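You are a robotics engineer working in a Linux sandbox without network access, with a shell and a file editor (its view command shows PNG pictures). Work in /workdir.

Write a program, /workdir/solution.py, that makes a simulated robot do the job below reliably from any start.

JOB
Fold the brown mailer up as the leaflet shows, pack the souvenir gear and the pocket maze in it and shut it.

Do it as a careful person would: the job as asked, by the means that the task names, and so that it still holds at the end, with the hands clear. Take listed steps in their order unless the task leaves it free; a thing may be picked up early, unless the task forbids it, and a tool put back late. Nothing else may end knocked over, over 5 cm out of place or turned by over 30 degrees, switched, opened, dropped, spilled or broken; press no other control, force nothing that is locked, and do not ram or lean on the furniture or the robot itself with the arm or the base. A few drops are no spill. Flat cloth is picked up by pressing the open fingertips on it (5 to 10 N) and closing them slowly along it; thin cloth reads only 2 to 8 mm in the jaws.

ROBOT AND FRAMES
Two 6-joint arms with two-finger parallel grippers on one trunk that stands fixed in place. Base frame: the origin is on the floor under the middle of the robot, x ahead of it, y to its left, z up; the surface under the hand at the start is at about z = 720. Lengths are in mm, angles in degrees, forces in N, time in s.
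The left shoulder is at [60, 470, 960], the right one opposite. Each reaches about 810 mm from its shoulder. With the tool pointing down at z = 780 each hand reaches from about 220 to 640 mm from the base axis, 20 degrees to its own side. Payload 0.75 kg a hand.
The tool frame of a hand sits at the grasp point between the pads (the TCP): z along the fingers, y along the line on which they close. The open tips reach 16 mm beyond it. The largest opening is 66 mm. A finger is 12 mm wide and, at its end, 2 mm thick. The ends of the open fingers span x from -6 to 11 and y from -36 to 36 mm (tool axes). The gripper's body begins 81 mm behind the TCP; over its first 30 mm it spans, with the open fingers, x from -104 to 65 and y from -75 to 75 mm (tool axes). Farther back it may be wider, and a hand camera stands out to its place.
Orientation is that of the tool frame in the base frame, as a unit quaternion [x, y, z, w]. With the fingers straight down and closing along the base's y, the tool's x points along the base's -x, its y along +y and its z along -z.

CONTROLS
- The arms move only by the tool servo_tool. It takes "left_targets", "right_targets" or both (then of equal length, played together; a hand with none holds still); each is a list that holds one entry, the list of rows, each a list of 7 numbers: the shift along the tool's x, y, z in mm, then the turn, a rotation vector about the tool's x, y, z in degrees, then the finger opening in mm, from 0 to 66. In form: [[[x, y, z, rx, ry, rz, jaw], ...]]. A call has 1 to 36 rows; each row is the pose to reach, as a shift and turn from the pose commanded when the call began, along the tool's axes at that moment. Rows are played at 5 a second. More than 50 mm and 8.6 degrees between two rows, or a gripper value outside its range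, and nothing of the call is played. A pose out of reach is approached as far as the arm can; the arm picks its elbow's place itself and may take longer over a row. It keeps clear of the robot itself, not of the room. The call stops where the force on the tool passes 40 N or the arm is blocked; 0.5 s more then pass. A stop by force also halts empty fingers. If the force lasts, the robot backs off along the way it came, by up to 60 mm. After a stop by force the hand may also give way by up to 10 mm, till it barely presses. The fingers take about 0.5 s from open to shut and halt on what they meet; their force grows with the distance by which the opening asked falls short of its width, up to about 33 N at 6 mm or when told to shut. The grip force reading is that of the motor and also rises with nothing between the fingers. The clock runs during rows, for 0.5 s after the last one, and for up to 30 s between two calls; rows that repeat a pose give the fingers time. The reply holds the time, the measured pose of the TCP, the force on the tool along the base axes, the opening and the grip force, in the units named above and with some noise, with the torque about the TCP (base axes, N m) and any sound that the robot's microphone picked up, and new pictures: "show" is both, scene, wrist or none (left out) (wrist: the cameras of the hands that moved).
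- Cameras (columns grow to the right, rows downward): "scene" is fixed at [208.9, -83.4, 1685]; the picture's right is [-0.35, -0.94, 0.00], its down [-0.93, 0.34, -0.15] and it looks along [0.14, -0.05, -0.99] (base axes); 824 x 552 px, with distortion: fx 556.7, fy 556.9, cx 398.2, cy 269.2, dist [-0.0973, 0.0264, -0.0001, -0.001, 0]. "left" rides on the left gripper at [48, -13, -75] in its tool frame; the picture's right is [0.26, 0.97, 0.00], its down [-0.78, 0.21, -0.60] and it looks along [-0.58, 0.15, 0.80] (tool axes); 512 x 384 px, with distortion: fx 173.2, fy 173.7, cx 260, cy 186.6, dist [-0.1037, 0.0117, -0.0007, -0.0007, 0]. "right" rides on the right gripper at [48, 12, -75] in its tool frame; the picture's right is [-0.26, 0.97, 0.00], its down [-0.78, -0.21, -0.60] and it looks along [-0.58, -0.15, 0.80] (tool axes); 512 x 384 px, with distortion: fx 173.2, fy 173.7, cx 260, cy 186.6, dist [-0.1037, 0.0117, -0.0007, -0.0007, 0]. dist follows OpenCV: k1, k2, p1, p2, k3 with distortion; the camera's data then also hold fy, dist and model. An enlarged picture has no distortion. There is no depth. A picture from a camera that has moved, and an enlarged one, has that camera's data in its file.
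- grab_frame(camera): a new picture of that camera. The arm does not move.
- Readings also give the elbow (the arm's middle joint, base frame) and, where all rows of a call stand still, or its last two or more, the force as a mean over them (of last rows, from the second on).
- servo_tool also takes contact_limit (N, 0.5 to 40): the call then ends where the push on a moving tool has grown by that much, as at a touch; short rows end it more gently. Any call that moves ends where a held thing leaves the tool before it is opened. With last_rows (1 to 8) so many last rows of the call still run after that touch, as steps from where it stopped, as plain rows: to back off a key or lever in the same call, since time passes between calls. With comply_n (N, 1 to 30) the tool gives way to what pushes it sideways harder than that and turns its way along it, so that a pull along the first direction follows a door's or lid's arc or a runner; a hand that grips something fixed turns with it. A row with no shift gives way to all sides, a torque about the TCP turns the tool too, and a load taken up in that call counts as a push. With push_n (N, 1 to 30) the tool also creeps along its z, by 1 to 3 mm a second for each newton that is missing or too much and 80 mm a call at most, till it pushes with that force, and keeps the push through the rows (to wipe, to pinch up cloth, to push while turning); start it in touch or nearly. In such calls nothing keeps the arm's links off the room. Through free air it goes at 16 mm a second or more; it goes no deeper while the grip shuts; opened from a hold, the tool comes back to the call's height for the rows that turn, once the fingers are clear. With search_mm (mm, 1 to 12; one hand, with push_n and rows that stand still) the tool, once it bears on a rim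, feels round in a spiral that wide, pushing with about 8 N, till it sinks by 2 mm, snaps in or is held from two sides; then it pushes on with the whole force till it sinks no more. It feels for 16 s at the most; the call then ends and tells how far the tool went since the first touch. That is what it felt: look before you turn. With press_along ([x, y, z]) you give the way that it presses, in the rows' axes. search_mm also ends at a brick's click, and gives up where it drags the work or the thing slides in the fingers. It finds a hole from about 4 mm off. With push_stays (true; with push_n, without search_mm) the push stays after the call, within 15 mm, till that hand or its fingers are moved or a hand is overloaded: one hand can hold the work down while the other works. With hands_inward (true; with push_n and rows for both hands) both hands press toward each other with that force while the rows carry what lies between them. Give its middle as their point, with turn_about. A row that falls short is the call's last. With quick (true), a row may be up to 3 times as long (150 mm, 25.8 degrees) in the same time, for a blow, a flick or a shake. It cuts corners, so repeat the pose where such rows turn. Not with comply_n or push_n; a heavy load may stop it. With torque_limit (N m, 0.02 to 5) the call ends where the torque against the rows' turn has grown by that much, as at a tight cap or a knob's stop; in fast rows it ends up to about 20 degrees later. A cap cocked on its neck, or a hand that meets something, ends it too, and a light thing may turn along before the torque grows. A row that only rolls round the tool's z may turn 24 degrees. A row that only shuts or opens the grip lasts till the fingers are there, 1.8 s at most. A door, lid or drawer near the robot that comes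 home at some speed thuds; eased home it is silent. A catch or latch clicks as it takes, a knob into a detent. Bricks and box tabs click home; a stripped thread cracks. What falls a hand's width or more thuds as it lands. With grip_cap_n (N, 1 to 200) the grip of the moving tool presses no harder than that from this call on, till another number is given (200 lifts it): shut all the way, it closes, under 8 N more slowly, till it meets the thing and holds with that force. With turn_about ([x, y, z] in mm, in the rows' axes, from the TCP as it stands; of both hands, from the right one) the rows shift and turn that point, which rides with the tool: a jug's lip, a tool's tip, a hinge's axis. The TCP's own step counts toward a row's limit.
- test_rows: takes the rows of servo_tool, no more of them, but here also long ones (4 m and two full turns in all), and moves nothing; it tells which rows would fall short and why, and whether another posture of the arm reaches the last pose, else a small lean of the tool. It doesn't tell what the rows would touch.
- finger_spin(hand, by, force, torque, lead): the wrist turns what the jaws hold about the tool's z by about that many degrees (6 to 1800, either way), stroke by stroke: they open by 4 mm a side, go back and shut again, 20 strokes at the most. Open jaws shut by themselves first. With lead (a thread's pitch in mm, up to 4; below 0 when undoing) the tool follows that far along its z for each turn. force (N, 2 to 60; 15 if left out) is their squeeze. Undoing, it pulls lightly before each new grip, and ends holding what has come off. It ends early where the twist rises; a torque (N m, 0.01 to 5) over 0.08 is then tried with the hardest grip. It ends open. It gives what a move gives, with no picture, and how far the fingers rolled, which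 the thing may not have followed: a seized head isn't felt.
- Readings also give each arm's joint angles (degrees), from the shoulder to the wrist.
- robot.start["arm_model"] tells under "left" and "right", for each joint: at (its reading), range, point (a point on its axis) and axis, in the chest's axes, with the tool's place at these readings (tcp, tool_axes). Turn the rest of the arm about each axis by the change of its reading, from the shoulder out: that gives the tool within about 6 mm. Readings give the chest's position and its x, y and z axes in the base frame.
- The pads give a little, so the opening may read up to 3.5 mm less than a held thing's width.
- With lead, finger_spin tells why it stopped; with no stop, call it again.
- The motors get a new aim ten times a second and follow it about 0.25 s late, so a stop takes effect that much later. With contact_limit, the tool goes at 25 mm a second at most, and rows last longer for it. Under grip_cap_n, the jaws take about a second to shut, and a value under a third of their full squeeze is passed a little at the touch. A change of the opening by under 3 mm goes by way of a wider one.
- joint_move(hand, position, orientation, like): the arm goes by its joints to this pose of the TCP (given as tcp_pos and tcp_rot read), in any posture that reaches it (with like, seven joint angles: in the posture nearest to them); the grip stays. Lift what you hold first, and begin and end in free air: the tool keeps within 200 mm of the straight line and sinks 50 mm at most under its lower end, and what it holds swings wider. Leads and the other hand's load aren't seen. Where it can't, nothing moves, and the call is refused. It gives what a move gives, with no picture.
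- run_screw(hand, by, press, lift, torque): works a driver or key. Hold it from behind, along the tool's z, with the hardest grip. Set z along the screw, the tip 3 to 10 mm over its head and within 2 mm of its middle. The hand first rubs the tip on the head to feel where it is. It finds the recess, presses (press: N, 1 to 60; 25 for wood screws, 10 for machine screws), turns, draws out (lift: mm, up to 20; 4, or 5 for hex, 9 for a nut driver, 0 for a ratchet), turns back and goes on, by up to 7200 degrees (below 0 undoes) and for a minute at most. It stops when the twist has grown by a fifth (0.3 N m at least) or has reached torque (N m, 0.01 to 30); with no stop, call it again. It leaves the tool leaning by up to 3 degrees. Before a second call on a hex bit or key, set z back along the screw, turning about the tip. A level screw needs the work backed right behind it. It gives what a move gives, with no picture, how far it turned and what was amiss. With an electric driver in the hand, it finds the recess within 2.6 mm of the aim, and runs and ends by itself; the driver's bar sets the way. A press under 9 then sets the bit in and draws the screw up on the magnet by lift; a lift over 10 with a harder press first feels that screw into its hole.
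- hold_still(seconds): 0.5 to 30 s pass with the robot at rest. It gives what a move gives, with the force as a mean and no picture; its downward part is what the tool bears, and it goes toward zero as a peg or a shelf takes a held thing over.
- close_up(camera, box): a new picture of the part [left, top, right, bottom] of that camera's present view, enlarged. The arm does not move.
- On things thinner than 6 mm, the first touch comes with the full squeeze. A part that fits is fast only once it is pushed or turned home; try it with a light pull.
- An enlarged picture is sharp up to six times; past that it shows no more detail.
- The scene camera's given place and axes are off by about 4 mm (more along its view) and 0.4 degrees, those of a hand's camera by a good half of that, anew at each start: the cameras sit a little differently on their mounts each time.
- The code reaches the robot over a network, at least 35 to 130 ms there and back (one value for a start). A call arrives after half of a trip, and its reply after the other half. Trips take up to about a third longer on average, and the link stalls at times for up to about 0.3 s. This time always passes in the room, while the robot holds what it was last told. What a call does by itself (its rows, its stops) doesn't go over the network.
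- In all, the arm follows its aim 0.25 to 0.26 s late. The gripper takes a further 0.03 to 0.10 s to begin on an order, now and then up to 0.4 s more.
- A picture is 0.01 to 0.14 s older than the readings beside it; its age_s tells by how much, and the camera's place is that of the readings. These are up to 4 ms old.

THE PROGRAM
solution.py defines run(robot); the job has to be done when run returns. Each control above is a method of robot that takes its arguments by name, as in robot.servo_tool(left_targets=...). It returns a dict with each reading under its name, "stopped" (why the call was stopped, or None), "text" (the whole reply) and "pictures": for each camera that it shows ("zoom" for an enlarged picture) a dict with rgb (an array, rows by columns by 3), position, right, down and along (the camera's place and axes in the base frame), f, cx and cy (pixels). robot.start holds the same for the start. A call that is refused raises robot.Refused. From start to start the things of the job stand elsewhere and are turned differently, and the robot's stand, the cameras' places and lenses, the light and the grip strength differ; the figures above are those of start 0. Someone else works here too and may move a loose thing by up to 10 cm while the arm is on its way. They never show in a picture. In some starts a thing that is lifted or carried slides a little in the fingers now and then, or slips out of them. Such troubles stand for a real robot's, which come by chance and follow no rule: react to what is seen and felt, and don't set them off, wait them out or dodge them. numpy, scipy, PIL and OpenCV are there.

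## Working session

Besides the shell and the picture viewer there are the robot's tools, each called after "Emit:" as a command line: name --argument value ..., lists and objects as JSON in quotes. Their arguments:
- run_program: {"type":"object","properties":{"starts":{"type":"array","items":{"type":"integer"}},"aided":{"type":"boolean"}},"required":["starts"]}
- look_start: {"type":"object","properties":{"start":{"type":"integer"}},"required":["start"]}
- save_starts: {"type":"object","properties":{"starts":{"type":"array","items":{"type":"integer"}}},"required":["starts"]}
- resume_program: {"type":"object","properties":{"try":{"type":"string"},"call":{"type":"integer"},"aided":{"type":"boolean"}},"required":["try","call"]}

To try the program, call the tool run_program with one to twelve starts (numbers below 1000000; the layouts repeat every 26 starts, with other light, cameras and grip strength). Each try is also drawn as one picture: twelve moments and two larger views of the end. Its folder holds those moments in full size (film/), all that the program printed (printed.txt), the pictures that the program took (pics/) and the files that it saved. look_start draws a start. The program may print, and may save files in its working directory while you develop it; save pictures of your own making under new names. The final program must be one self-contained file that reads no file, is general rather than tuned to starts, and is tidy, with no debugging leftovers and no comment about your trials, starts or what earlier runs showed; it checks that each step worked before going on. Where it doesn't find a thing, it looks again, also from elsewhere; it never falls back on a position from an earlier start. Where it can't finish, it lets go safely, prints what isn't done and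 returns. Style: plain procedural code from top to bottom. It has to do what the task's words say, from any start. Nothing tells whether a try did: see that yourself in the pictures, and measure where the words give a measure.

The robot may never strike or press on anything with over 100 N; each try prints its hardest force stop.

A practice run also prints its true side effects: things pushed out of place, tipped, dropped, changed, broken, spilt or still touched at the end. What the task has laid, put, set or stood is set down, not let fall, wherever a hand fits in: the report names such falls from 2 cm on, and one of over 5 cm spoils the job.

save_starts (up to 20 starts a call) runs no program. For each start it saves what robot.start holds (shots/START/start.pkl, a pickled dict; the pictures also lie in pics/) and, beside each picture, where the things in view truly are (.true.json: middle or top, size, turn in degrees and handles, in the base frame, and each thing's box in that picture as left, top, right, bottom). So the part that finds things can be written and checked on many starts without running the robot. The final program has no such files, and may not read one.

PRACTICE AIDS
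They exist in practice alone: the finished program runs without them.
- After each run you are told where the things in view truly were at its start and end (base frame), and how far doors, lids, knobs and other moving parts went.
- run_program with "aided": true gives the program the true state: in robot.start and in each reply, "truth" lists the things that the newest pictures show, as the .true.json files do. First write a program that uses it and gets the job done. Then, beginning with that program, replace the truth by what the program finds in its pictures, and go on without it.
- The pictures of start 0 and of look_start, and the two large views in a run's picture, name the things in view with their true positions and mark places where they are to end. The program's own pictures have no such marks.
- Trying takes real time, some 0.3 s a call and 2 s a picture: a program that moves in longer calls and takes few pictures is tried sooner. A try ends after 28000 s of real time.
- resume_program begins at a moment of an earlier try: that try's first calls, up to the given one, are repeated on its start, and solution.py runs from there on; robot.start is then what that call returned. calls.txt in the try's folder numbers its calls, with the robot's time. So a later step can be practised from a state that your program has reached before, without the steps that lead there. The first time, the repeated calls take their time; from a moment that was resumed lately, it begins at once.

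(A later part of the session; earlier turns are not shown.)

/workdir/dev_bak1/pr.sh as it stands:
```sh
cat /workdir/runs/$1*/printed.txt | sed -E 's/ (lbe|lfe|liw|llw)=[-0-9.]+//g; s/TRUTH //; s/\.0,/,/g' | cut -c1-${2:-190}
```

```bash
cd /workdir; cat dev/box.py
```

```text
# ---------------------------------------------------------------- the side walls

def release():
    """Takes off the hand that holds the mailer still."""
    if S["holder"]:
        (h, what), S["holder"] = S["holder"], None
        if what == "front":
            bear(h, 0)
            grip(h, 30)
        unpress(h)


def pinch(h):
    """Has this hand hold the front wall upright and bear down on it."""
    def pinching(angle):
        return at(h, on("front", angle, [48, -90.4, CARD / 2]), rx(min(90 - angle, 12)) @ lean(20, 0, -90))

    for _ in range(3):
        if S["holder"] == (h, "front"):
            return
        release()
        rest(OTHER[h])
        survey(h, {"front": 4, "back": 4})
        T = pinching(fold("front"))
        swing(h, lifted(T, 70), jaw=44)
        move(h, T, step=15)
        learn(h)
        grip(h, 0)
        st(h, "pinched")  #D
        S["holder"] = (h, "front")
        if 1.2 < width(h) < 8:
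            bear(h, 12)
            move(h, pinching(90), step=3)
            S["folds"]["front"] = 90
            return
        release()
    raise Failed("the front wall could not be held")


def raise_side(h):
    """Forks under the side flap and swings the outer wall up against the ears."""
    def fork(angle, r):
        return at(h, [88.3 + r * cos(angle), 0, 4.0 + r * sin(angle)], lean(57), (2.5, -33, 16))

    pinch(OTHER[h])
    survey(h, {"back": 4, f"{h} inner": 3})
    swing(h, lifted(fork(0, 140), 60), jaw=66)
    move(h, lifted(fork(0, 140), 8), step=15)
    settle(h)
    move(h, [fork(0, 136), fork(0, 106)], step=6)
    play({h: [fork(a, 102) for a in np.arange(2, 46, 3)] + [fork(a, 100) for a in np.arange(48, 101, 4)]})
    st(h, "top"); err(h)  #D
    call("hold_still", seconds=3)
    play({h: [fork(a, 100) for a in np.arange(96, 50, -6)]})
    move(h, lifted(S["aim"][h], 30, 40))


def straddling(h, u, w, tilt=15.0, spin=180.0, fore=8.0, v=-23.0):
    """The pose of the open hand with the inner fingertip at this place and the other one outside it."""
    return at(h, [u, v, w], lean(tilt, fore, spin), (2.5, -33, 16))


def on_side(top, inner, reach):
    """The place on the inner wall's face, this far from its crease, with the outer wall upright."""
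    return apply(placed("right inner", {"right outer": 90, "right top": top, "right inner": inner}), [154.1 + reach, 0, 0])[::2]


def roll_side(h):
    """Rolls the flap over the ears, squeezes it low down so that the tabs slide to their slots, and rocks them in."""
    def clamp(tilt):
        return at(h, [86, -16, 11], lean(tilt, 8, 180))

    swing(h, lifted(straddling(h, 190, 42, spin=202, fore=0), 50), jaw=66)
    move(h, [straddling(h, u, w, spin=spin, fore=fore)
             for u, w, spin, fore in ((190, 42, 202, 0), (160, 55, 200, 2), (123, 74, 196, 5), (92, 79, 192, 8))], step=8)
    for tops, down, inward in ((range(-10, 26, 5), 3, 6), (range(30, 61, 5), 6, 4), (range(65, 91, 5), 8, 2)):
        lean_on(h, down, inward)
        play({h: [straddling(h, *on_side(top, 32, 13), spin=190) for top in tops]})
    truth("swept", (h,)); err(h)  #D
    call("hold_still", seconds=2)
    lean_on(h, 4)
    play({h: [straddling(h, *on_side(90, 36 + 22 * f, 13 + 39 * f), 15 - 12 * f, 190 - 10 * f, 8, -23 + 7 * f) for f in np.linspace(0, 1, 14)]})
    lean_on(h, 0)
    move(h, clamp(0))
    grip(h, 0, 7)
    grip(h, 0, 16)
    truth("squeezed", (h,)); err(h)  #D
    lean_on(h, 6)
    move(h, [clamp(6), clamp(-7), clamp(6), clamp(-7)], rest=1)
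    truth("rocked", (h,)); err(h)  #D
    lean_on(h, 0)
    move(h, clamp(-2))
    grip(h, 44)
    move(h, [lifted(clamp(10), 10), lifted(clamp(18), 85)])


def side_closed(h):
    """Looks whether a side wall stands rolled over, has sprung half open or lies as before."""
    parts = (f"{h} outer", f"{h} top", f"{h} inner", f"{h} front ear", f"{h} back ear")
    survey(h, {"back": 4}, [dict(zip(parts, angles)) for angles in ((89.5, 83, 96, 89.5, 89.5), (51, 50, 50, 82, 82), ())])
    return fold(f"{h} top") > 70


def close_side(h):
    pinch(OTHER[h])
    if not side_closed(h):
        if fold(f"{OTHER[h]} top") < 70:
            push_back(h, 92, 3)
        S["clicks"] = 0
        roll_side(h)
        if not side_closed(h):
            return
    press(h, at(h, [84, -25, 63], lean(15, 8, 225)), 22)
    truth("pressed", (h,))  #D
    unpress(h)


# ---------------------------------------------------------------- packing

PACK_PLACE = pose([338, 40, TABLE], rz(-90))
BEDS = ((-28, 13, 7, 0), (27, -6, -3, 20))


def slide_box():
    """Moves the box by its front wall to where it is packed and shut."""
    pinch("right")
    rest("left")
    bear("right", 4)
    play({"right": [box @ inv(S["box"]) @ S["aim"]["right"] for box in glide(PACK_PLACE)[1:]]})
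    S["box"] = PACK_PLACE
    release()


def packed(name):
    return (np.abs(apply(inv(S["box"]), [*S["items"][name], TABLE])[:2]) < [70, 42]).all()


def look_inside(h, name):
    """Notes the thing's place if the hand's camera shows it on the box's floor."""
    view = snapshot(h)
    floor = apply(S["box"], block((-78, 78), (-50, 50), (14, 14), step=2))
    hit = sample(view[name].astype(np.float32), project(view, view["C"], floor[None]))[0] > 0.5
    print("inside", name, hit.sum(), apply(inv(S["box"]), floor[hit].mean(0)) if hit.any() else "")  #D
    if hit.sum() > 120:
        S["items"][name] = floor[hit].mean(0)[:2]
    return hit.sum() > 120


def pack(name):
    """Fetches a thing from the outer parking place, round the wing, and sets it down on the box's floor."""
    h, pitch = "right", 15
    carry(name, PARKING[1])
    if not pick(h, name, S["box"][:3, :3] @ lean(0, pitch, 180)):
        return
    taken = [apply(inv(S["box"]), [*S["items"][other], TABLE])[0] for other in ITEMS if packed(other)]
    u, v, out, yaw = BEDS[bool(taken and taken[0] < 0)]
    T = at(h, [u, v, CARD + 8 + 4 * sin(pitch)], rz(yaw) @ lean(out, pitch, 180))
    way = [at(h, [*place, 82], lean(0, pitch, 180)) for place in ((188, 140), (188, 30), (150, v))]
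    move(h, [*way, lifted(T, 72)], step=25)
    if holds(h):
        move(h, lifted(T, 26), step=15)
        learn(h)
        move(h, T, step=5, rest=1)
    st(h, "down"); err(h)  #D
    if holds(h):
        grip(h, width(h) + 8)
    move(h, lifted(S["aim"][h], max(0, TABLE + 135 - S["aim"][h][2, 3]), 20), step=15)
    grip(h, 66)
    look_inside(h, name)


def lies_inside(name):
    """Looks whether a thing lies in the box, and if not, where it is."""
    survey("right", {"back": 3})
    if not packed(name) and not look_inside("right", name):
        find_item(name)
    return packed(name)


# ---------------------------------------------------------------- the lid

SPRUNG = [{"back": 91, "lid": 54, "tuck": 54}, {"back": 91, "lid": 22, "tuck": 69}]


def hold_wall(h):
    """Has this hand lean on the outer edge of its side wall with both open fingertips."""
    if S["holder"] != (h, "side"):
        release()
        survey(h, {"back": 3})
        press(h, at(h, [87.5, -5, 63], lean(40, 4, 90)), 22, 46, 2)
        S["holder"] = (h, "side")


def on_lid(part, angle):
    return placed(part, {**S["folds"], part: angle})


def lead_tuck(far, last, reach, tilt, jaw):
    """Takes the tuck flap by its side and leads the back wall, the lid and the flap to the far angles, then to the last."""
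    def keys(first, second):
        steps = np.linspace(first, second, int(np.abs(np.subtract(first, second)).max() / 5) + 2)
        frames = [placed("tuck", dict(zip(parts, angles))) for angles in steps]
        return [at(h, apply(F, [52, 213 + reach, CARD / 2]), F[:3, :3] @ rx(-90) @ lean(tilt, 0, 90)) for F in frames]

    h, parts = "right", ("back", "lid", "tuck")
    way = keys([fold(part) for part in parts], far)
    swing(h, lifted(way[0], 0, 90), jaw=jaw)
    move(h, lifted(way[0], 0, 40))
    learn(h)
    move(h, way[0], step=15)
    grip(h, 0)
    play({h: way})
    truth("turned", (h,)); err(h)  #D
    call("hold_still", seconds=3)
    play({h: keys(far, last)})
    grip(h, 24)
    move(h, lifted(S["aim"][h], 0, 100))


def fold_tuck():
    hold_wall("left")
    survey("right", {"back": 3})
    lead_tuck((fold("back"), 0, 125), (fold("back"), 0, 71), 28, 75, 50)


def open_lid():
    """Bends a lid that has sprung up back to upright, for a new attempt."""
    hold_wall("left")
    survey("right", {"back": 3, "lid": 8, "tuck": 8}, SPRUNG)
    lead_tuck((83, -20, 70), (83, 0.2 * fold("lid"), 62), 41, 84 + fold("lid") / 6, 24)


def lid_open():
    survey("right", {"back": 4, "lid": 8, "tuck": 8}, [{"back": 84, "lid": 8, "tuck": 62}, {}])
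    return fold("lid") < 20


def turn_wing(h):
    """Takes a wing from above and turns it as far as the tuck flap allows."""
    def key(angle):
        F = on_lid("right wing", angle)
        return at(h, apply(F, [112, 176, CARD / 2]), F[:3, :3] @ axes([-sin(30), -cos(30), 0], [0, 0, 1]))

    first = fold(f"{h} wing")
    swing(h, lifted(key(first), 0, 70), jaw=44)
    move(h, key(first), step=15)
    learn(h)
    grip(h, 0)
    play({h: [key(a) for a in np.r_[first:72:4, 72]]}, rest=5)
    st(h, "turned"); err(h)  #D
    play({h: [key(a) for a in range(66, 41, -6)]})
    grip(h, 20)
    move(h, lifted(S["aim"][h], 0, 70))
    S["folds"][f"{h} wing"] = 36


def squeeze_wing(h):
    """Leads a wing round with the front finger and squeezes it toward the lid, far enough for it to spring back to square."""
    def fork(angle, jaw):
        F = on_lid("lid", fold("lid"))
        place = apply(F, [77 + 37 * cos(angle), 170, CARD / 2 + 37 * sin(angle) + 6 * max(cos(angle), 0)])
        return at(h, place, F[:3, :3] @ rx(-90) @ lean(68, 0, -90), (2.5, jaw / 2, 16))

    swing(h, lifted(fork(5, 52), 0, 80), jaw=52)
    move(h, fork(5, 52), step=20)
    learn(h)
    play({h: [fork(a, 52) for a in range(12, 101, 4)]})
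    angles, jaws = (104, 108, 112, 118, 126, 134, 142, 149, 157), (48, 44, 40, 37, 33.5, 30, 26.5, 23, 18.5)
    play({h: [fork(a, jaw) for a, jaw in zip(angles, jaws)]}, {h: jaws}, rest=2)
    truth("squeezed", (h,)); err(h)  #D
    call("hold_still", seconds=5)
    play({h: [fork(a, jaw) for a, jaw in zip(angles[::-1], jaws[::-1])]}, {h: jaws[::-1]})
    move(h, [fork(80, 48), lifted(fork(80, 48), 0, 80)], step=10)


def fold_wing(h):
    name = f"{h} wing"
    hold_wall(OTHER[h])
    survey(h, {"back": 3})
    if fold(name) < 30:
        turn_wing(h)
    squeeze_wing(h)
    S["folds"][name] = 90


def wing_square(h):
    view = survey(h, {"back": 3}, posts=(((85, -80, 170), lean(5, 25, -90)), *POSTS))
    note_unfolded(view, f"{h} wing", (10, 36, 55))
    return fold(f"{h} wing") > 70


def on_shutting(part, slope, tuck, r):
    """The place on the outside of the lid or the tuck flap, this far from its crease, with the lid sloping up by this angle."""
    return apply(placed(part, {"back": 91, "lid": 89 - slope, "tuck": tuck}), [15, PANELS[part][2] + r, 0])


def astride(h, slope, r, tuck=None, reach=35):
    """The pose with the rear fingertip on the lid, and the opening; with an angle for the tuck flap, the front one is on that."""
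    rear = on_shutting("lid", slope, 0, r)
    span = np.array([0, -66.0, 0]) if tuck is None else on_shutting("tuck", slope, tuck, reach) - rear
    jaw = np.linalg.norm(span)
    return at(h, rear, rx(np.degrees(np.arctan2(-span[2], -span[1]))) @ lean(8, 0, -90), (6, -jaw / 2, 16)), jaw


def lead_lid(h, stations):
    """Moves astride the lid through these stations. False if something holds the hand back."""
    poses, jaws = zip(*(astride(h, *station) for station in stations))
    play({h: poses}, {h: jaws}, rest=1)
    truth(f"lid {stations[-1]}", (h,)); err(h)  #D
    return gap(tool(h), poses[-1])[0] < 9


def lower_lid(h):
    """Brings the lid down till the wings are between the side walls. False if it is held back."""
    hold_wall(OTHER[h])
    survey(h, {"back": 3})
    first = max(180 - fold("back") - fold("lid"), 36)
    swing(h, lifted(astride(h, first + 12, 86)[0], 60), jaw=66)
    move(h, astride(h, first + 12, 86)[0], step=15)
    learn(h)
    return lead_lid(h, [(slope, 86) for slope in np.r_[first + 6:38:-2.5, 37]])


def leave_lid(h):
    """Lets the lid spring back under the fingertip and lifts the hand off."""
    lean_on(h, 0)
    lead_lid(h, [(slope, 86) for slope in range(40, 90, 5)])
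    move(h, lifted(S["aim"][h], 50))


def crease_lid():
    """Bends the lid forward once, which takes the most force and shows whether the wings go in."""
    if not lower_lid("left"):
        S["folds"].update({f"{h} wing": 60 for h in HANDS})
    leave_lid("left")


def tuck_in():
    """Lowers the lid, bends the tuck flap in behind the front wall and presses the lid home."""
    h = "left"
    bend = [(36, 82), (36, 78), (36, 74), (36, 68, 62), *((36, 65, tuck) for tuck in (70, 79, 88, 96, 104, 111, 118))]
    enter = [(34, 65, 118, 34), (32, 65, 118, 32), (30, 65, 118, 31), (28, 65, 118, 30), (25, 65, 116, 28), (22, 65, 113, 26),
             (19, 65, 109, 23), (16, 65, 105, 19), (13, 65, 100, 15)]
    lower = [(12, 65, 85, 14), (12, 65, 60, 14), *((slope, 67) for slope in range(11, -3, -2))]
    if not lower_lid(h):
        leave_lid(h)
        return
    for newtons, stations in ((3, bend), (6, enter), (6, lower)):
        lean_on(h, newtons)
        if not lead_lid(h, stations):
            break
    call("hold_still", seconds=5)
    bear(h, 0)
    move(h, lifted(S["aim"][h], TABLE + 200 - S["aim"][h][2, 3]), jaw=66, step=12)


def press_lid():
    press("left", at("left", [15, -20, 61], lean(8, 0, -90)), 12)
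    call("hold_still", seconds=8)
    unpress("left")


def lid_angle():
    """Looks from the side how far the lid is down, with no hand on the box."""
    release()
    rest("right")
    view = survey("left", {"lid": 4}, [{"back": 91, "lid": lid, "tuck": 88} for lid in (90, 75)] + SPRUNG)
    if fold("lid") > 66:
        note_unfolded(view, "lid", (25, 54))
    return fold("lid")
```

```bash
cd /workdir; cat dev/see.py; cat dev/cal.py; cat dev/sm.sh; cat dev/pr.sh; cat dev/ed.py
```

```text
# ---------------------------------------------------------------- seeing the mailer

def edge_samples(outline):
    """Points along a panel's outline, each with the way the edge runs and the way out of the panel."""
    corners = np.array(outline, float)
    hand = np.sign(cv2.contourArea(corners.astype(np.float32), oriented=True))
    rows = []
    for a, b in zip(corners, np.roll(corners, -1, 0)):
        n = int(np.linalg.norm(b - a) / 4)
        way = unit(b - a)
        rows += [[[*(a + (b - a) * (i + 0.5) / n), 0], [*way, 0], [hand * way[1], -hand * way[0], 0]] for i in range(n)]
    return np.array(rows)


EDGES = {name: edge_samples(panel[3]) for name, panel in PANELS.items()}


def camera_pose(picture):
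    return pose(picture["position"], np.stack([picture["right"], picture["down"], picture["along"]], 1))


def project(view, C, P):
    d = (P - C[:3, 3]) @ C[:3, :3]
    x, y = d[..., 0] / np.maximum(d[..., 2], 1e-3), d[..., 1] / np.maximum(d[..., 2], 1e-3)
    k1, k2, p1, p2, k3 = view["dist"]
    r = np.minimum(x * x + y * y, 7)
    g = 1 + k1 * r + k2 * r * r + k3 * r ** 3
    x, y = x * g + 2 * p1 * x * y + p2 * (r + 2 * x * x), y * g + p1 * (r + 2 * y * y) + 2 * p2 * x * y
    return np.clip(np.stack([view["cx"] + view["f"] * x, view["cy"] + view["fy"] * y], -1), -9999, 9999)


def sample(image, at_pixels):
    pixels = at_pixels.astype(np.float32)
    return cv2.remap(image, pixels[..., 0], pixels[..., 1], cv2.INTER_LINEAR, borderValue=(np.nan,) * 4)


def table_grid(step):
    x, y = np.meshgrid(np.arange(150.0, 720, step), np.arange(-420.0, 400, step), indexing="ij")
    return np.stack([x, y, np.full_like(x, TABLE)], -1)


def viewed(picture, C):
    """A picture with its camera's place and with how much each pixel looks like card, gear or maze."""
    view = {"f": picture["f"], "fy": picture.get("fy", picture["f"]), "cx": picture["cx"], "cy": picture["cy"],
            "dist": picture.get("dist", [0] * 5), "C": C}
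    view["rgb"] = picture["rgb"]  #D
    rgb = picture["rgb"].astype(np.float32)
    light = cv2.blur(rgb.mean(2), (5, 5))
    dark = light < 0.27 * np.percentile(light, 85)
    table = sample(cv2.blur(rgb, (3, 3)), project(view, C, table_grid(10)[9:42, 26:])).reshape(-1, 3) + 5
    table = table[table.mean(1) > 0.4 * np.percentile(light, 85)]
    if len(table) > 20:
        warmth = table[:, 0] / table[:, 2]
        table = table[warmth < np.percentile(warmth, 8) + 0.08]
        rgb /= np.clip(np.median(table / table.mean(1)[:, None], 0), 0.88, 1.12).astype(np.float32)
    red, green, blue = np.moveaxis(rgb, 2, 0)
    view["souvenir gear"] = ((green - red) / (green + 25) > 0.11) & (green > blue) & (light > 20)
    view["pocket maze"] = (red - green - np.abs(green - blue)) / (red + 25) > 0.14
    hidden = cv2.dilate(cv2.erode(dark.astype(np.uint8), np.ones((3, 3))), np.ones((11, 11)))
    hidden |= cv2.dilate((view["souvenir gear"] | view["pocket maze"]).astype(np.uint8), np.ones((5, 5)))
    view["tan"] = np.where(hidden, np.nan, cv2.GaussianBlur(red - blue, (0, 0), 0.7))
    view["card"] = np.where(hidden, np.nan, cv2.GaussianBlur(np.clip((red - blue) / (light + 20) * 5.5, 0, 1), (0, 0), 1.5))
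    return view


def beside(eye, points, name, F, face=CARD / 2):
    """How far from a panel the rays from the eye through these points pass, in its plane."""
    start, ways = apply(inv(F), eye), (points - eye) @ F[:3, :3]
    far = (face - start[2]) / np.where(ways[:, 2] == 0, 1e-9, ways[:, 2])
    cells = np.clip(np.round(start[:2] + far[:, None] * ways[:, :2] + 300), 0, 599).astype(int)
    return np.where(far > 0, BESIDE[name][cells[:, 1], cells[:, 0]], 99)


def covered(eye, points, frames, margin=0):
    """Whether the rays from the eye through these points meet one of the panels."""
    return np.any([beside(eye, points, name, F) <= margin for name, F in frames.items()], 0)


def silhouette(view, C, frames):
    """The samples of the mailer's outline in a view: their panels' points, and in the room a step of one pixel outward."""
    eye, own, places, steps = C[:3, 3], {}, [], []
    faces = {name: CARD * (apply(inv(F), eye)[2] > CARD / 2) for name, F in frames.items()}
    for name, F in frames.items():
        own[name] = EDGES[name][:, 0] + [0, 0, faces[name]]
        P = apply(F, own[name])
        across = np.cross(EDGES[name][:, 1] @ F[:3, :3].T, P - eye)
        across /= np.linalg.norm(across, axis=1)[:, None]
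        outward = (across * (EDGES[name][:, 2] @ F[:3, :3].T)).sum(1)
        places.append(P)
        steps.append(across * (np.sign(outward) * (np.abs(outward) > 0.15) * np.abs((P - eye) @ C[:3, 2]) / view["f"])[:, None])
    places, steps = np.vstack(places), np.vstack(steps)
    owners = np.repeat(list(own), [len(p) for p in own.values()])
    pixels = project(view, C, places)
    keep = steps.any(1) & (pixels > 4).all(1) & (pixels < np.array(view["tan"].shape[::-1]) - 5).all(1)
    for n in (3, 7):
        keep[keep] = ~covered(eye, (places + n * steps)[keep], frames)
    for name, F in frames.items():
        keep[keep] = (owners[keep] == name) | (beside(eye, (places + 0.5 * steps)[keep], name, F, faces[name]) > 0)
    return {name: points[keep[owners == name]] for name, points in own.items()}, places[keep], steps[keep]


def fit(views, box, folds, doubt, slack=(0.6, 0.25), radii=(10, 7, 5, 3, 2, 2)):
    """Lays the model's outline on the card's edges in the views.

    doubt tells how far the place, the turn and each named crease may be off, slack the same for the cameras.
    Returns the box's pose, the folds, the cameras, the share of the outline that was found, and the information matrix.
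    """
    names = [name for name in doubt if name in PANELS]
    sigma = np.r_[doubt["place"], doubt["place"], doubt["turn"], [doubt[name] for name in names], np.tile(np.repeat(slack, 3), len(views))]

    def state(x):
        cameras = [view["C"] @ nudge(c) for view, c in zip(views, x[3 + len(names):].reshape(-1, 6))]
        return box @ pose([x[0], x[1], 0], rz(x[2])), {**folds, **{n: folds.get(n, 0) + d for n, d in zip(names, x[3:])}}, cameras

    def pixels(x, owns):
        B, angles, cameras = state(x)
        frames = frames_of(B, angles)
        return np.vstack([project(view, C, np.vstack([apply(frames[name], P) for name, P in own.items()]))
                          for view, C, own in zip(views, cameras, owns)])

    x = np.zeros(len(sigma))
    for radius in radii:
        B, angles, cameras = state(x)
        owns, normals, profiles = [], [], []
        along = np.arange(-radius, radius + 0.01, 0.25)
        for view, C in zip(views, cameras):
            own, places, steps = silhouette(view, C, frames_of(B, angles))
            owns.append(own)
            if len(places):
                uv = project(view, C, places)
                way = project(view, C, places + steps) - uv
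                normals.append(way / np.linalg.norm(way, axis=1)[:, None])
                line = uv[:, None] + normals[-1][:, None] * along[:, None]
                profiles.append(sample(view["tan"], line - 0.6 * normals[-1][:, None]) - sample(view["tan"], line + 0.6 * normals[-1][:, None]))
        if not profiles:
            return box, folds, cameras, 0.0, None
        normal, profile = np.vstack(normals), np.vstack(profiles)
        clear = np.isfinite(profile[:, np.abs(along) <= 2]).all(1)
        profile = np.nan_to_num(profile)
        best = (profile * (1 - 0.4 * (along / radius) ** 2)).argmax(1)
        found = clear & (profile.max(1) > 4) & (best > 0) & (best < len(along) - 1)
        here = pixels(x, owns)
        J = np.stack([((pixels(x + 0.01 * e, owns) - here) * normal).sum(1) / 0.01 for e in np.eye(len(x))], 1)
        step = np.zeros(len(x))
        for spread in (radius, radius / 2, radius / 3, radius / 4, radius / 4):
            weight = found / (1 + ((along[best] - J @ step) / spread) ** 2) / 0.7 ** 2
            H = (J.T * weight) @ J + np.diag(sigma ** -2.0)
            step = np.linalg.solve(H, (J.T * weight) @ along[best] - x / sigma ** 2)
        x += step
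    good = found & (np.abs(along[best] - J @ step) < 1.0)
    return *state(x), good.sum() / max(clear.sum(), 40), H


def search(views, box, folds, reach, twist):
    """The mailer's pose, within this reach and twist, at which it covers the most card and leaves the least beside it."""
    frames = frames_of(np.eye(4), folds)
    inside = np.vstack([apply(F, (EDGES[name][::7, 0] * 0.7 + EDGES[name][:, 0].mean(0) * 0.3)) for name, F in frames.items()])
    for stride in (12, 3):
        shifts = np.arange(-reach, reach + 1, stride)
        shifts = np.stack(np.meshgrid(shifts, shifts, [0]), -1).reshape(-1, 1, 3)
        turns = np.arange(-twist, twist + 0.1, stride / 2.5)
        score = np.zeros((len(turns), len(shifts)))
        for view in views:
            _, rim, steps = silhouette(view, view["C"], frames_of(box, folds))
            outside = apply(inv(box), rim + 12 * steps / np.linalg.norm(steps, axis=1)[:, None])[::3]
            for points, sign in ((inside, 1), (outside, -1)):
                for i, a in enumerate(turns if len(points) else []):
                    card = sample(view["card"], project(view, view["C"], apply(box @ pose([0, 0, 0], rz(a)), points) + shifts))
                    score[i] += sign * np.nan_to_num(card - 0.4).mean(1)
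        i, j = np.unravel_index(score.argmax(), score.shape)
        box, reach, twist = pose(shifts[j, 0]) @ box @ pose([0, 0, 0], rz(turns[i])), 12, 4.8
    return box


def note_unfolded(view, name, angles):
    """Notes a panel as lying at the first of these angles at which the view shows card standing out from the rest."""
    rim = EDGES[name][:, 0]
    inside = np.vstack([rim * f + rim.mean(0) * (1 - f) for f in (0.3, 0.55, 0.8)])
    for angle in angles:
        points = apply(S["box"] @ placed(name, {**S["folds"], name: angle}), inside)
        card = sample(view["card"], project(view, view["C"], points[None]))[0]
        card = card[np.isfinite(card) & ~covered(view["C"][:3, 3], points, frames_of(S["box"], S["folds"]), 7)]
        print("  probe", name, angle, len(card), "%.2f" % card.mean() if len(card) else "")  #D
        if len(card) > 24 and card.mean() > 0.7:
            S["folds"][name] = angle
            return


def spot(view, name, near=None):
    """The middle of the gear or the maze where the view shows it whole, else None."""
    pixels = project(view, view["C"], table_grid(1)[:, :720] + [0, 0, 9])
    mask = (sample(view[name].astype(np.float32), pixels) > 0.5).astype(np.uint8)
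    best = None
    for outline in cv2.findContours(cv2.morphologyEx(mask, cv2.MORPH_CLOSE, np.ones((5, 5))), cv2.RETR_EXTERNAL, cv2.CHAIN_APPROX_SIMPLE)[0]:
        (column, row), sides, _ = cv2.minAreaRect(outline)
        hull = cv2.moments(cv2.convexHull(outline))
        if min(sides) > 49 and max(sides) < 115 and hull["m00"] > 1950:
            middle = np.array([hull["m01"] / hull["m00"] + 150, hull["m10"] / hull["m00"] - 420])
            if best is None or (near is not None and np.linalg.norm(middle - near) < np.linalg.norm(best - near)):
                best = middle
    return best


# ---------------------------------------------------------------- calibrating the arms on the flat blank

DOWN = axes([0, 0, -1], [0, 1, 0])
SIGHTS = ((40, 130, 840, 10, 0, 0), (70, 60, 810, 35, 0, -70), (110, 40, 830, 5, -20, -80),
          (60, 20, 800, 45, -10, 10), (30, 90, 810, 40, 10, 80), (90, 110, 830, 10, -15, 70))


def rough_view(camera):
    picture = call("grab_frame", camera=camera)["pictures"][camera]
    return viewed(picture, camera_pose(picture))


def straightened(view, box):
    """The view with its camera turned by some degrees so that the blank's outline lies on the card's edge."""
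    _, rim, steps = silhouette(view, view["C"], frames_of(box, {}))
    if not len(rim):
        return view
    tries = [view["C"] @ nudge([0, 0, 0, a, b, c]) for a in range(-7, 8) for b in range(-7, 8) for c in range(-4, 5, 2)]
    both = np.stack([rim - 3 * steps, rim + 3 * steps])
    return {**view, "C": max(tries, key=lambda C: np.nansum(-np.diff(sample(view["card"], project(view, C, both)), axis=0)))}


def sight(view):
    """The camera's place over the blank and how sure that is; None if the blank is not made out."""
    for reach in (0, 60):
        box = search([view], S["box"], {}, reach, 12) if reach else S["box"]
        _, _, (C,), share, H = fit([straightened(view, box)], box, {}, {"place": 1e-3, "turn": 1e-3}, (15, 5), (10, 8, 6, 4, 3, 2, 2))
        print(round(share, 2), end=" ")  #D
        if share > 0.78:
            S["box"] = pose([*(view["C"][:2, 3] - C[:2, 3]), 0]) @ box
            spread = np.linalg.inv(H[3:, 3:]) + np.diag([0.15] * 3 + [0.04] * 3) ** 2
            return inv(box) @ C, np.linalg.cholesky(np.linalg.inv(spread)).T
    return None


def sight_blank(h):
    """For several postures: the joints, the camera's mount, the camera's place over the blank, and how sure that is."""
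    side, sights = SIDE[h], []
    for x, y, z, tilt, pitch, spin in SIGHTS:
        T = pose([S["box"][0, 3] + x, S["box"][1, 3] - side * y, z], rx(side * tilt) @ ry(pitch) @ DOWN @ rz(side * spin))
        for _ in range(40):
            if solve(h, T) is None or solve(h, T)[2] < 45:
                T[1, 3] -= side * 10
        swing(h, T, jaw=66, rest=1)
        learn(h, 0.4)
        view = rough_view(h)
        seen = sight(view)
        if seen:
            sights.append((joints(h), inv(reading(h)) @ view["C"], *seen))
    swing(h, pose([300, -330 * side, 900], DOWN))
    return sights


def calibrate():
    """Finds the joints' offsets, the cameras' mounts and the blank's pose that agree with all sights."""
    sights = {h: sight_blank(h) for h in HANDS}
    if min(len(sights[h]) for h in HANDS) < 4:
        return False
    sigma = np.r_[[0.7, 0.3, 0.3, 3, 1.5, 2.5, 2, 2, 2, 0.25, 0.25, 0.25] * 2, 20, 20, 5]

    def parts(x):
        offsets = {h: x[12 * i:12 * i + 6] for i, h in enumerate(HANDS)}
        mounts = {h: sights[h][0][1] @ nudge(x[12 * i + 6:12 * i + 12]) for i, h in enumerate(HANDS)}
        return offsets, mounts, S["box"] @ pose([x[24], x[25], 0], rz(x[26]))

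    def misses(x):
        offsets, mounts, box = parts(x)
        rows = [x / sigma]
        for h in HANDS:
            for q, _, C, weight in sights[h]:
                D = inv(box @ C) @ forward(h, q + offsets[h]) @ mounts[h]
                rows.append(weight @ np.r_[D[:3, 3], rotvec(D[:3, :3])])
        return np.concatenate(rows)

    best = least_squares(misses, np.zeros(27), method="lm")
    print("calib", np.sqrt(np.mean(best.fun[27:] ** 2)), best.x, parts(best.x)[2][:2, 3])  #D
    if np.sqrt(np.mean(best.fun[27:] ** 2)) > 3.5:
        return False
    S["offset"], S["mount"], S["box"] = parts(best.x)
    S["aim"] = {h: tool(h) for h in HANDS}
    return True


def get_bearings():
    """Finds the blank roughly in the hands' first pictures, else from other places, and calibrates the arms on it."""
    views = [viewed(picture, camera_pose(picture)) for h, picture in S["robot"].start["pictures"].items() if h in HANDS]
    for places in ((), ((320, 60, 1000),), ((280, 160, 980), (400, -20, 960))):
        for h in HANDS:
            jump(h, pose([300, -380 * SIDE[h], 950], DOWN))
        for h in HANDS:
            for x, y, z in places:
                swing(h, pose([x, -y * SIDE[h], z], DOWN), rest=1)
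                views.append(rough_view(h))
                swing(h, pose([300, -380 * SIDE[h], 950], DOWN))
        S["box"], views = search(views, pose([340, 60, TABLE], rz(-90)), {}, 204, 72), []
        if calibrate():
            return
    raise Failed("the flat mailer was not found")


def snapshot(h):
    picture = call("grab_frame", camera=h)["pictures"][h]
    log(h)  #D
    return viewed(picture, tool(h) @ S["mount"][h])


def observe(h, doubts=(), options=({},)):
    """Updates the mailer's pose and the doubted creases from the hand's camera, trying each option for the creases.

    Returns the view, or None if the mailer is not made out in it.
    """
    views, doubt = [snapshot(h)], {"place": 8, "turn": 3, **dict(doubts)}
    guesses = [{**S["folds"], **option} for option in options]
    fits = [fit(views, S["box"], folds, doubt) for folds in guesses]
    if max(f[3] for f in fits) < 0.7:
        fits += [fit(views, search(views, S["box"], folds, 120, 34), folds, doubt) for folds in guesses]
    box, folds, _, share, _ = max(fits, key=lambda f: f[3])
    dbg_fit(h, box, folds, [f[3] for f in fits], doubt)  #D
    if share < 0.55:
        return None
    S["box"], S["folds"] = box, folds
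    return views[0]
for d in /workdir/runs/$1_start*; do echo "${d##*/}: $(awk '/^MARK/{printf "%s %d, ", substr($2,1,4), $NF-t; t=$NF}' $d/dbg.txt) $(grep -h '^Done\|^Stopped' $d/dbg.txt | cut -c1-60)"; grep -h "^stopped\|out of reach\|thud" $d/dbg.txt | sed 's/out of reach, approached as far as the arm can//' | cut -c1-130 | sed 's/^/      /'; done
cat /workdir/runs/$1/dbg.txt | sed -E 's/ (lbe|lfe|liw|llw)=[-0-9.]+//g; s/TRUTH //; s/\.0,/,/g' | cut -c1-${2:-190}
def sub(f,a,b,n=1):
    s=open(f).read(); assert s.count(a)>=1,(f,a); assert n==0 or s.count(a)==n,(f,a,s.count(a)); open(f,'w').write(s.replace(a,b))
def between(f,a,b,new):
    s=open(f).read(); i=s.index(a); j=s.index(b,i) if b else len(s); open(f,'w').write(s[:i]+new+s[j:])
```

```bash
cd /workdir; cp -r dev dev_bak3; ls runs | tail -12; sh dev/pr.sh 066_start16 200 | head -60
```

```text
064_start6
064_start8
064_start9
065_start5
066_start1
066_start16
066_start17
066_start2
066_start22
066_start4
066_start5
066_start6
1.0 0.99 0.9 1.0 0.89 0.98 0.96 0.89 1.0 0.98 0.95 0.99 calib 0.6487967604466356 [-0.2 -0.1  0.3 -0.9 -0.2 -2.5  1.   0.6  2.8 -0.2 -0.  -0.  -0.5 -0.1 -0.1  3.1 -1.4  2.6 -1.5  0.8  2.3 -0.2 -0.1  0.
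found souvenir gear [250.5 -82. ] None
found pocket maze [546.2 -17.3] (270, -130, 880)
leg pocket maze [9.0]
pick pocket maze right [ 4.7  4.4 -7.7] [546.2 -17.3] [547.9 -16.4] [543, -23, 728.0]
gripped j54.6 g29.7 F[ 2.1 -7.9  2.5] [320, 151, 721.0] -67.0 0 
carried pocket maze [522.5 -68. ]
leg souvenir gear [10.4]
pick souvenir gear right [-3.2  7.2 -6.2] [250.5 -82. ] [258.9 -74.5] [257, -81, 728.0]
gripped j53.8 g30.0 F[ 1.3 -5.7  5.9] [320, 151, 721.0] -67.0 0 
carried souvenir gear [ 494.8 -124.9]
  fit left 0.94 [321.2 155.5] -66.2 moved [-0.7  0.5] 
survey [320, 151, 721.0] -67.0 0 
press l tip [-123.4   30.7    2.5] err [1.6 0.7 0.1] rot [ 0.3 -0.1 -0.1] F [-3.1 -0.6 11.6] w 0.0 23.8
press r tip [184.3 -17.1   3. ] err [-0.7  2.9  0.6] rot [0.3 0.  0.2] F [ 0.5 -0.4 11.1] w 0.0 23.3
  fit left 0.17 1.00 [338.8 108.9] -71.4 moved [ 1.1 39.8] 
survey [338, 105, 721.0] -72.0 0 
  fit left 0.94 [339.6 109.6] -71.4 moved [-0.4  1. ] 
survey [338, 105, 721.0] -72.0 0 
press l tip [-126.3   29.9    2.4] err [-1.3 -0.1 -0. ] rot [ 0.1  0.2 -0.3] F [-6.5 -3.7 14.6] w 0.0 23.3
press r tip [184.1 -18.9   2.8] err [-0.9  1.1  0.4] rot [ 0.1  0.  -0. ] F [ 5.7 -7.2 14. ] w 0.0 23.3
  fit left 0.28 1.00 [334.  105.7] -74.5 moved [ 4.3 35. ] 
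survey [332, 101, 721.0] -75.0 0 
  fit left 0.95 [334.2 105.6] -74.6 moved [0.1 0.2] 
survey [332, 101, 721.0] -75.0 0 
press l tip [-125.    29.8    2.3] err [-0.  -0.2 -0.1] rot [0.1 0.  0.2] F [-5.  -3.3 13. ] w 0.0 23.1
press r tip [122.8 -22.6   2.8] err [-2.2  2.4  0.4] rot [0.2 0.1 0. ] F [ 7.6 -7.3 11.4] w 0.0 23.9
  fit left 0.99 [312.2 108.3] -83.1 moved [ 1.7 13.2] 
survey [311, 104, 722.0] -83.0 0 
Stopped: the blank could not be laid out. Not done: fold the mailer; pack the gear and the maze; shut the mailer
end [311, 104, 722.0] -83.0 0 
 None None None 
MARK end call 141 t 243.6
```

```bash
cd /workdir; sh dev/pr.sh 066_start5 220 | sed -n '/MARK closed/,$p' | tail -95
```

```text
  fit right 0.96 [337.8  44.2] -89.1 moved [-4.2 -0.2] b=84.2
survey [338, 37, 721.0] -89.0 0 bw=84.2 fw=90.0 low=89.5 lwt=83.2 rbe=89.4 riw=96.1 row=89.5 rwt=83.1
detour right [7, 20] 20
pick pocket maze right [ 2.6  0.  -9.7] [ 490.4 -132.6] [ 487.1 -135.5] [486, -142, 728.0]
gripped j54.1 g31.3 F[ 3.  -4.1  2.8] [338, 37, 721.0] -89.0 0 bw=84.2 low=89.5 lwt=83.2 rbe=89.4 riw=96.1 row=89.5 rwt=83.1
down j54.1 g31.0 F[13.3 -6.7  5.2] [338, 37, 721.0] -89.0 0 bw=84.2 fw=90.0 low=89.5 lwt=83.2 rbe=89.4 riw=96.1 row=89.5 rwt=83.1
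 r tip [-29.5  14.4  13. ] err [-1.5  1.4  1.6] rot [ 0.   0.2 -0.3] F [13.3 -6.7  5.2] w 54.1 31.0
inside pocket maze 692 [-31.2  15.1  14. ]
detour right [14, 25] 25
  fit right 0.96 [337.8  44.2] -89.2 moved [-0.1 -0. ] b=84.3
survey [338, 37, 721.0] -89.0 0 bw=84.2 fw=90.0 low=89.5 lwt=83.2 rbe=89.4 riw=96.1 row=89.5 rwt=83.1
leg souvenir gear [13.0]
detour right [2, 11, 25] 25
pick souvenir gear right [ 2.6  3.9 -8.8] [524.6 -67.3] [524.2 -65.9] [521, -76, 728.0]
gripped j53.2 g31.1 F[ 6.8 -7.5  3.9] [338, 37, 721.0] -89.0 0 bw=84.2 low=89.5 lwt=83.2 rbe=89.4 riw=96.1 row=89.5 rwt=83.1
carried souvenir gear [ 490.6 -128.9]
pick souvenir gear right [ 2.6  0.  -9.7] [ 490.6 -128.9] [ 488.4 -133. ] [487, -139, 728.0]
gripped j53.8 g30.9 F[ 6.7 -8.6  2.7] [338, 37, 721.0] -89.0 0 bw=84.2 low=89.5 lwt=83.2 rbe=89.4 riw=96.1 row=89.5 rwt=83.1
down j53.8 g31.0 F[ 9.7 -2.5  7. ] [332, 36, 723.0] -91.0 2 bw=84.2 fw=89.9 low=89.5 lwt=83.2 rbe=89.4 riw=96.1 row=89.6 rwt=83.1
 r tip [25.5 -2.7 15.4] err [-1.5  3.3  4. ] rot [ 0.6  0.8 -0.3] F [ 9.7 -2.5  7. ] w 53.8 31.0
inside souvenir gear 449 [26.5 -3.8 14. ]
  fit right 0.91 [326.5  37.9] -87.3 moved [  6.2 -11.4] b=83.9
survey [326, 31, 721.0] -88.0 0 bw=84.2 fw=89.9 low=89.5 lwt=83.2 rbe=89.4 riw=96.1 row=89.5 rwt=83.1
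 None None None 
MARK packed call 547 t 1079.1
  fit left 0.99 [325.4  33.7] -87.6 moved [ 4.2 -1.3] b=83.8
survey [326, 31, 721.0] -88.0 0 low=89.5 lwt=83.2 rbe=89.4 riw=96.1 row=89.5 rwt=83.1
press l tip [-85.3  -4.3  64.3] err [2.2 0.7 1.3] rot [-0.4 -0.5  0.5] F [-5.6 -4.3 22. ] w 45.4 0.1
  fit right 0.94 [326.4  37.4] -87.4 moved [-3.7  1.1] b=83.6
survey [326, 30, 721.0] -88.0 0 bw=84.2 fw=89.9 low=90.4 lwt=83.2 rbe=89.4 riw=96.1 row=89.5 rwt=83.1
turned [328, 30, 721.0] -87.0 0 fw=89.9 low=90.4 lwt=83.3 l=2.4 rbe=89.4 rwt=83.1 tf=122.2
 r tip [ 52.1  46.  149.7] err [0.1 0.4 2.3] rot [ 0.   0.1 -0.1] F [ 5.3 -5.2  7.9] w 1.7 30.6
  fit right 0.97 0.77 [328.3  36.1] -85.7 moved [1.4 1.9] t=76.0 b=83.4
survey [329, 29, 721.0] -86.0 0 bw=84.1 fw=89.8 low=90.4 lwt=83.3 rbe=89.4 rwt=83.1 tf=69.0
  fit right 0.95 [328.6  36.3] -85.8 moved [-0.2  0.3] b=83.1
survey [329, 29, 721.0] -86.0 0 bw=84.1 fw=89.8 low=90.4 lwt=83.3 rwt=83.1 tf=69.0
turned j1.9 g31.6 F[11.1 -4.3  1.3] [328, 29, 722.0] -87.0 0 bw=84.1 fw=89.8 low=90.4 lwt=83.3 rbe=89.4 riw=96.1 rlw=70.7 rwt=83.1 tf=69.0
 r tip [ 89.7  36.8 129.2] err [1.8 2.7 1.4] rot [ 0.2 -0.   0.4] F [11.1 -4.3  1.3] w 1.9 31.6
squeezed [329, 28, 722.0] -86.0 0 bw=84.0 low=90.4 lwt=83.3 l=-2.8 rbe=89.4 rlw=158.5 rwt=83.1 tf=69.0
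 r tip [ 42.5  62.1 117.7] err [-0.4  0.8 -0.9] rot [-0.1 -0.  -0.2] F [ 5.3 -7.1  3.6] w 18.6 0.5
detour right [22, 25] 25
  fit right 0.91 [331.8  34.9] -85.5 moved [1.6 3. ] b=82.9
survey [330, 28, 721.0] -86.0 0 bw=83.9 fw=89.8 low=90.4 lwt=83.4 rbe=89.4 riw=96.1 rlw=92.9 rwt=83.1 tf=69.0
  probe right wing 10 125 0.01
  probe right wing 36 122 0.01
  probe right wing 55 79 0.00
  fit right 0.94 [329.6  35.7] -84.8 moved [-1. -2.] b=82.0
survey [330, 28, 721.0] -86.0 0 bw=83.9 fw=89.8 low=89.5 lwt=83.4 riw=96.1 rlw=92.9 row=89.5 rwt=83.1 tf=69.0
press r tip [84.9 -3.7 67.1] err [-2.6  1.3  4.1] rot [-0.   0.5 -0.6] F [ 8.4 -5.7 26.5] w 46.1 0.0
  fit left 0.99 [329.3  32.4] -86.2 moved [ 3.2 -0.6] b=81.3
survey [331, 29, 721.0] -86.0 0 bw=83.9 fw=89.8 low=89.5 lwt=83.4 rbe=91.2 riw=96.0 rlw=92.9 row=90.5 rwt=83.2 tf=69.0
turned j2.0 g30.8 F[-11.   -4.3   2.9] [331, 30, 722.0] -86.0 0 bw=83.8 fw=89.7 lwt=83.4 l=-2.6 rbe=91.1 riw=96.0 rlw=92.9 row=90.5 rwt=83.3 tf=69.0
 l tip [-88.9  40.4 128.7] err [-1.1  2.2  0.3] rot [0.3 0.3 0.1] F [-11.   -4.3   2.9] w 2.0 30.8
squeezed [332, 31, 721.0] -86.0 0 bw=83.6 lwt=83.4 l=-3.1 rbe=90.8 rfe=91.1 riw=95.8 rlw=92.8 row=90.5 rwt=83.4 tf=69.0
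 l tip [-43.3  63.6 115.9] err [-0.3 -1.5 -2.4] rot [-0.3  0.4  0.1] F [-5.  -7.2  4. ] w 18.6 0.6
detour left [7, 16, 17, 25] 25
  fit left 0.92 [333.9  33.9] -86.1 moved [-1.2  4.7] b=82.8
survey [333, 31, 721.0] -86.0 0 bw=83.5 fw=89.7 lwt=83.4 rbe=90.7 rfe=91.1 riw=95.7 rlw=92.8 row=90.5 rwt=83.5 tf=69.0
  probe left wing 10 125 0.02
  probe left wing 36 122 0.02
  probe left wing 55 75 0.02
 None None None 
MARK wings call 613 t 1251.6
  fit left 1.00 [331.1  33.9] -87.0 moved [-0.2 -2.8] b=81.2
survey [333, 31, 721.0] -86.0 0 bw=83.5 fw=89.7 low=89.5 lwt=83.4 rbe=90.7 riw=95.7 rlw=92.8 row=90.5 rwt=83.5 tf=69.0
detour left [6, 21] 21
lid (np.float64(37.0), 86) [332, 32, 721.0] -86.0 0 bw=91.3 fw=89.7 lwt=83.4 l=50.3 rbe=90.0 riw=95.7 rlw=92.9 row=90.4 rwt=83.6 tf=69.0
 l tip [-11.6 -46.2 115.1] err [-0.   3.4  1.7] rot [ 0.4 -0.3  0.3] F [0.4 1.2 5.9] w 66.0 0.0
lid (85, 86) [332, 32, 721.0] -86.0 0 bw=91.3 fw=89.7 lwt=83.4 l=12.8 rbe=90.0 riw=95.6 rlw=92.9 row=90.4 rwt=83.6 tf=75.0
 l tip [ -9.3   9.3 146.5] err [ 2.2 -2.7  0.1] rot [-0.3 -0.2  0.1] F [-9.1 -8.7 -0.1] w 66.0 0.2
detour left [0, 19] 19
  fit left 0.87 0.72 [330.6  35.6] -87.0 moved [-1.7 -0.4] l=17.9 b=91.0
survey [332, 32, 721.0] -86.0 0 bw=91.3 fw=89.6 low=89.6 lwt=83.4 l=18.3 rbe=90.0 rfe=90.0 riw=95.6 rlw=92.9 row=90.4 rwt=83.6 tf=56.2
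 None None None 
MARK creased call 624 t 1275.6
  fit left 0.86 [330.7  35.2] -86.8 moved [0.4 0. ] b=91.0
survey [332, 32, 721.0] -86.0 0 bw=91.3 fw=89.6 low=89.6 lwt=83.4 l=18.3 rbe=90.0 rfe=90.0 riw=95.6 rlw=92.9 row=90.4 rwt=83.7 tf=56.2
detour left [23, 25] 25
lid (np.float64(37.0), 86) [332, 32, 721.0] -86.0 0 bw=91.3 fw=89.6 lwt=83.4 l=50.9 rbe=90.0 riw=95.6 rlw=92.9 row=90.4 rwt=83.7 tf=70.1
 l tip [-11.1 -47.5 114.9] err [0.4 2.1 1.5] rot [ 0.4 -0.4 -0.1] F [2.4 0.8 4.8] w 66.0 0.0
lid (36, 65, 118) [332, 32, 721.0] -86.0 0 fw=89.6 lwt=83.4 l=55.1 rbe=90.0 riw=95.5 rlw=93.0 row=90.4 rwt=83.7 tf=108.9
 l tip [-10.1 -22.3  93.9] err [ 1.4 -3.4  1.1] rot [-0.  -0.1 -0.2] F [ 8.3  0.5 -0.3] w 38.8 0.7
lid (13, 65, 100, 15) [332, 32, 721.0] -86.0 0 fw=89.6 lwt=83.4 l=79.9 rbe=90.1 riw=95.5 rlw=100.0 row=90.4 rwt=83.7 tf=98.4
 l tip [-13.  -31.4  68.2] err [-1.4 -0.6 -4.3] rot [-0.1  0.5 -0. ] F [-5.5 -2.1  5. ] w 38.3 0.2
lid (-1, 67) [332, 32, 721.0] -86.0 0 fw=89.1 lwt=83.4 l=91.3 rbe=90.0 riw=95.5 rlw=92.9 row=90.4 rwt=83.7 tf=88.2
 l tip [-14.1 -47.6  58.9] err [-2.5  1.  -1.8] rot [0.  0.3 0. ] F [-2.1  1.8 11.1] w 65.9 0.0
detour left [13, 25] 25
  fit left 0.99 0.98 0.71 0.52 [329.5  36.3] -86.1 moved [-1.2 -1.1] l=85.6
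survey [332, 33, 721.0] -86.0 0 bw=91.3 fw=89.0 low=89.6 lwt=83.4 l=91.2 rbe=89.5 riw=95.5 rlw=92.9 row=89.6 rwt=83.8 tf=88.3
  probe lid 25 175 0.32
  probe lid 54 67 0.22
Done.
end [332, 33, 721.0] -86.0 0 low=89.6 lwt=83.4 l=91.2 riw=95.5 rlw=92.9 row=89.6 rwt=83.8
 None None None 
MARK end call 652 t 1329.5
```

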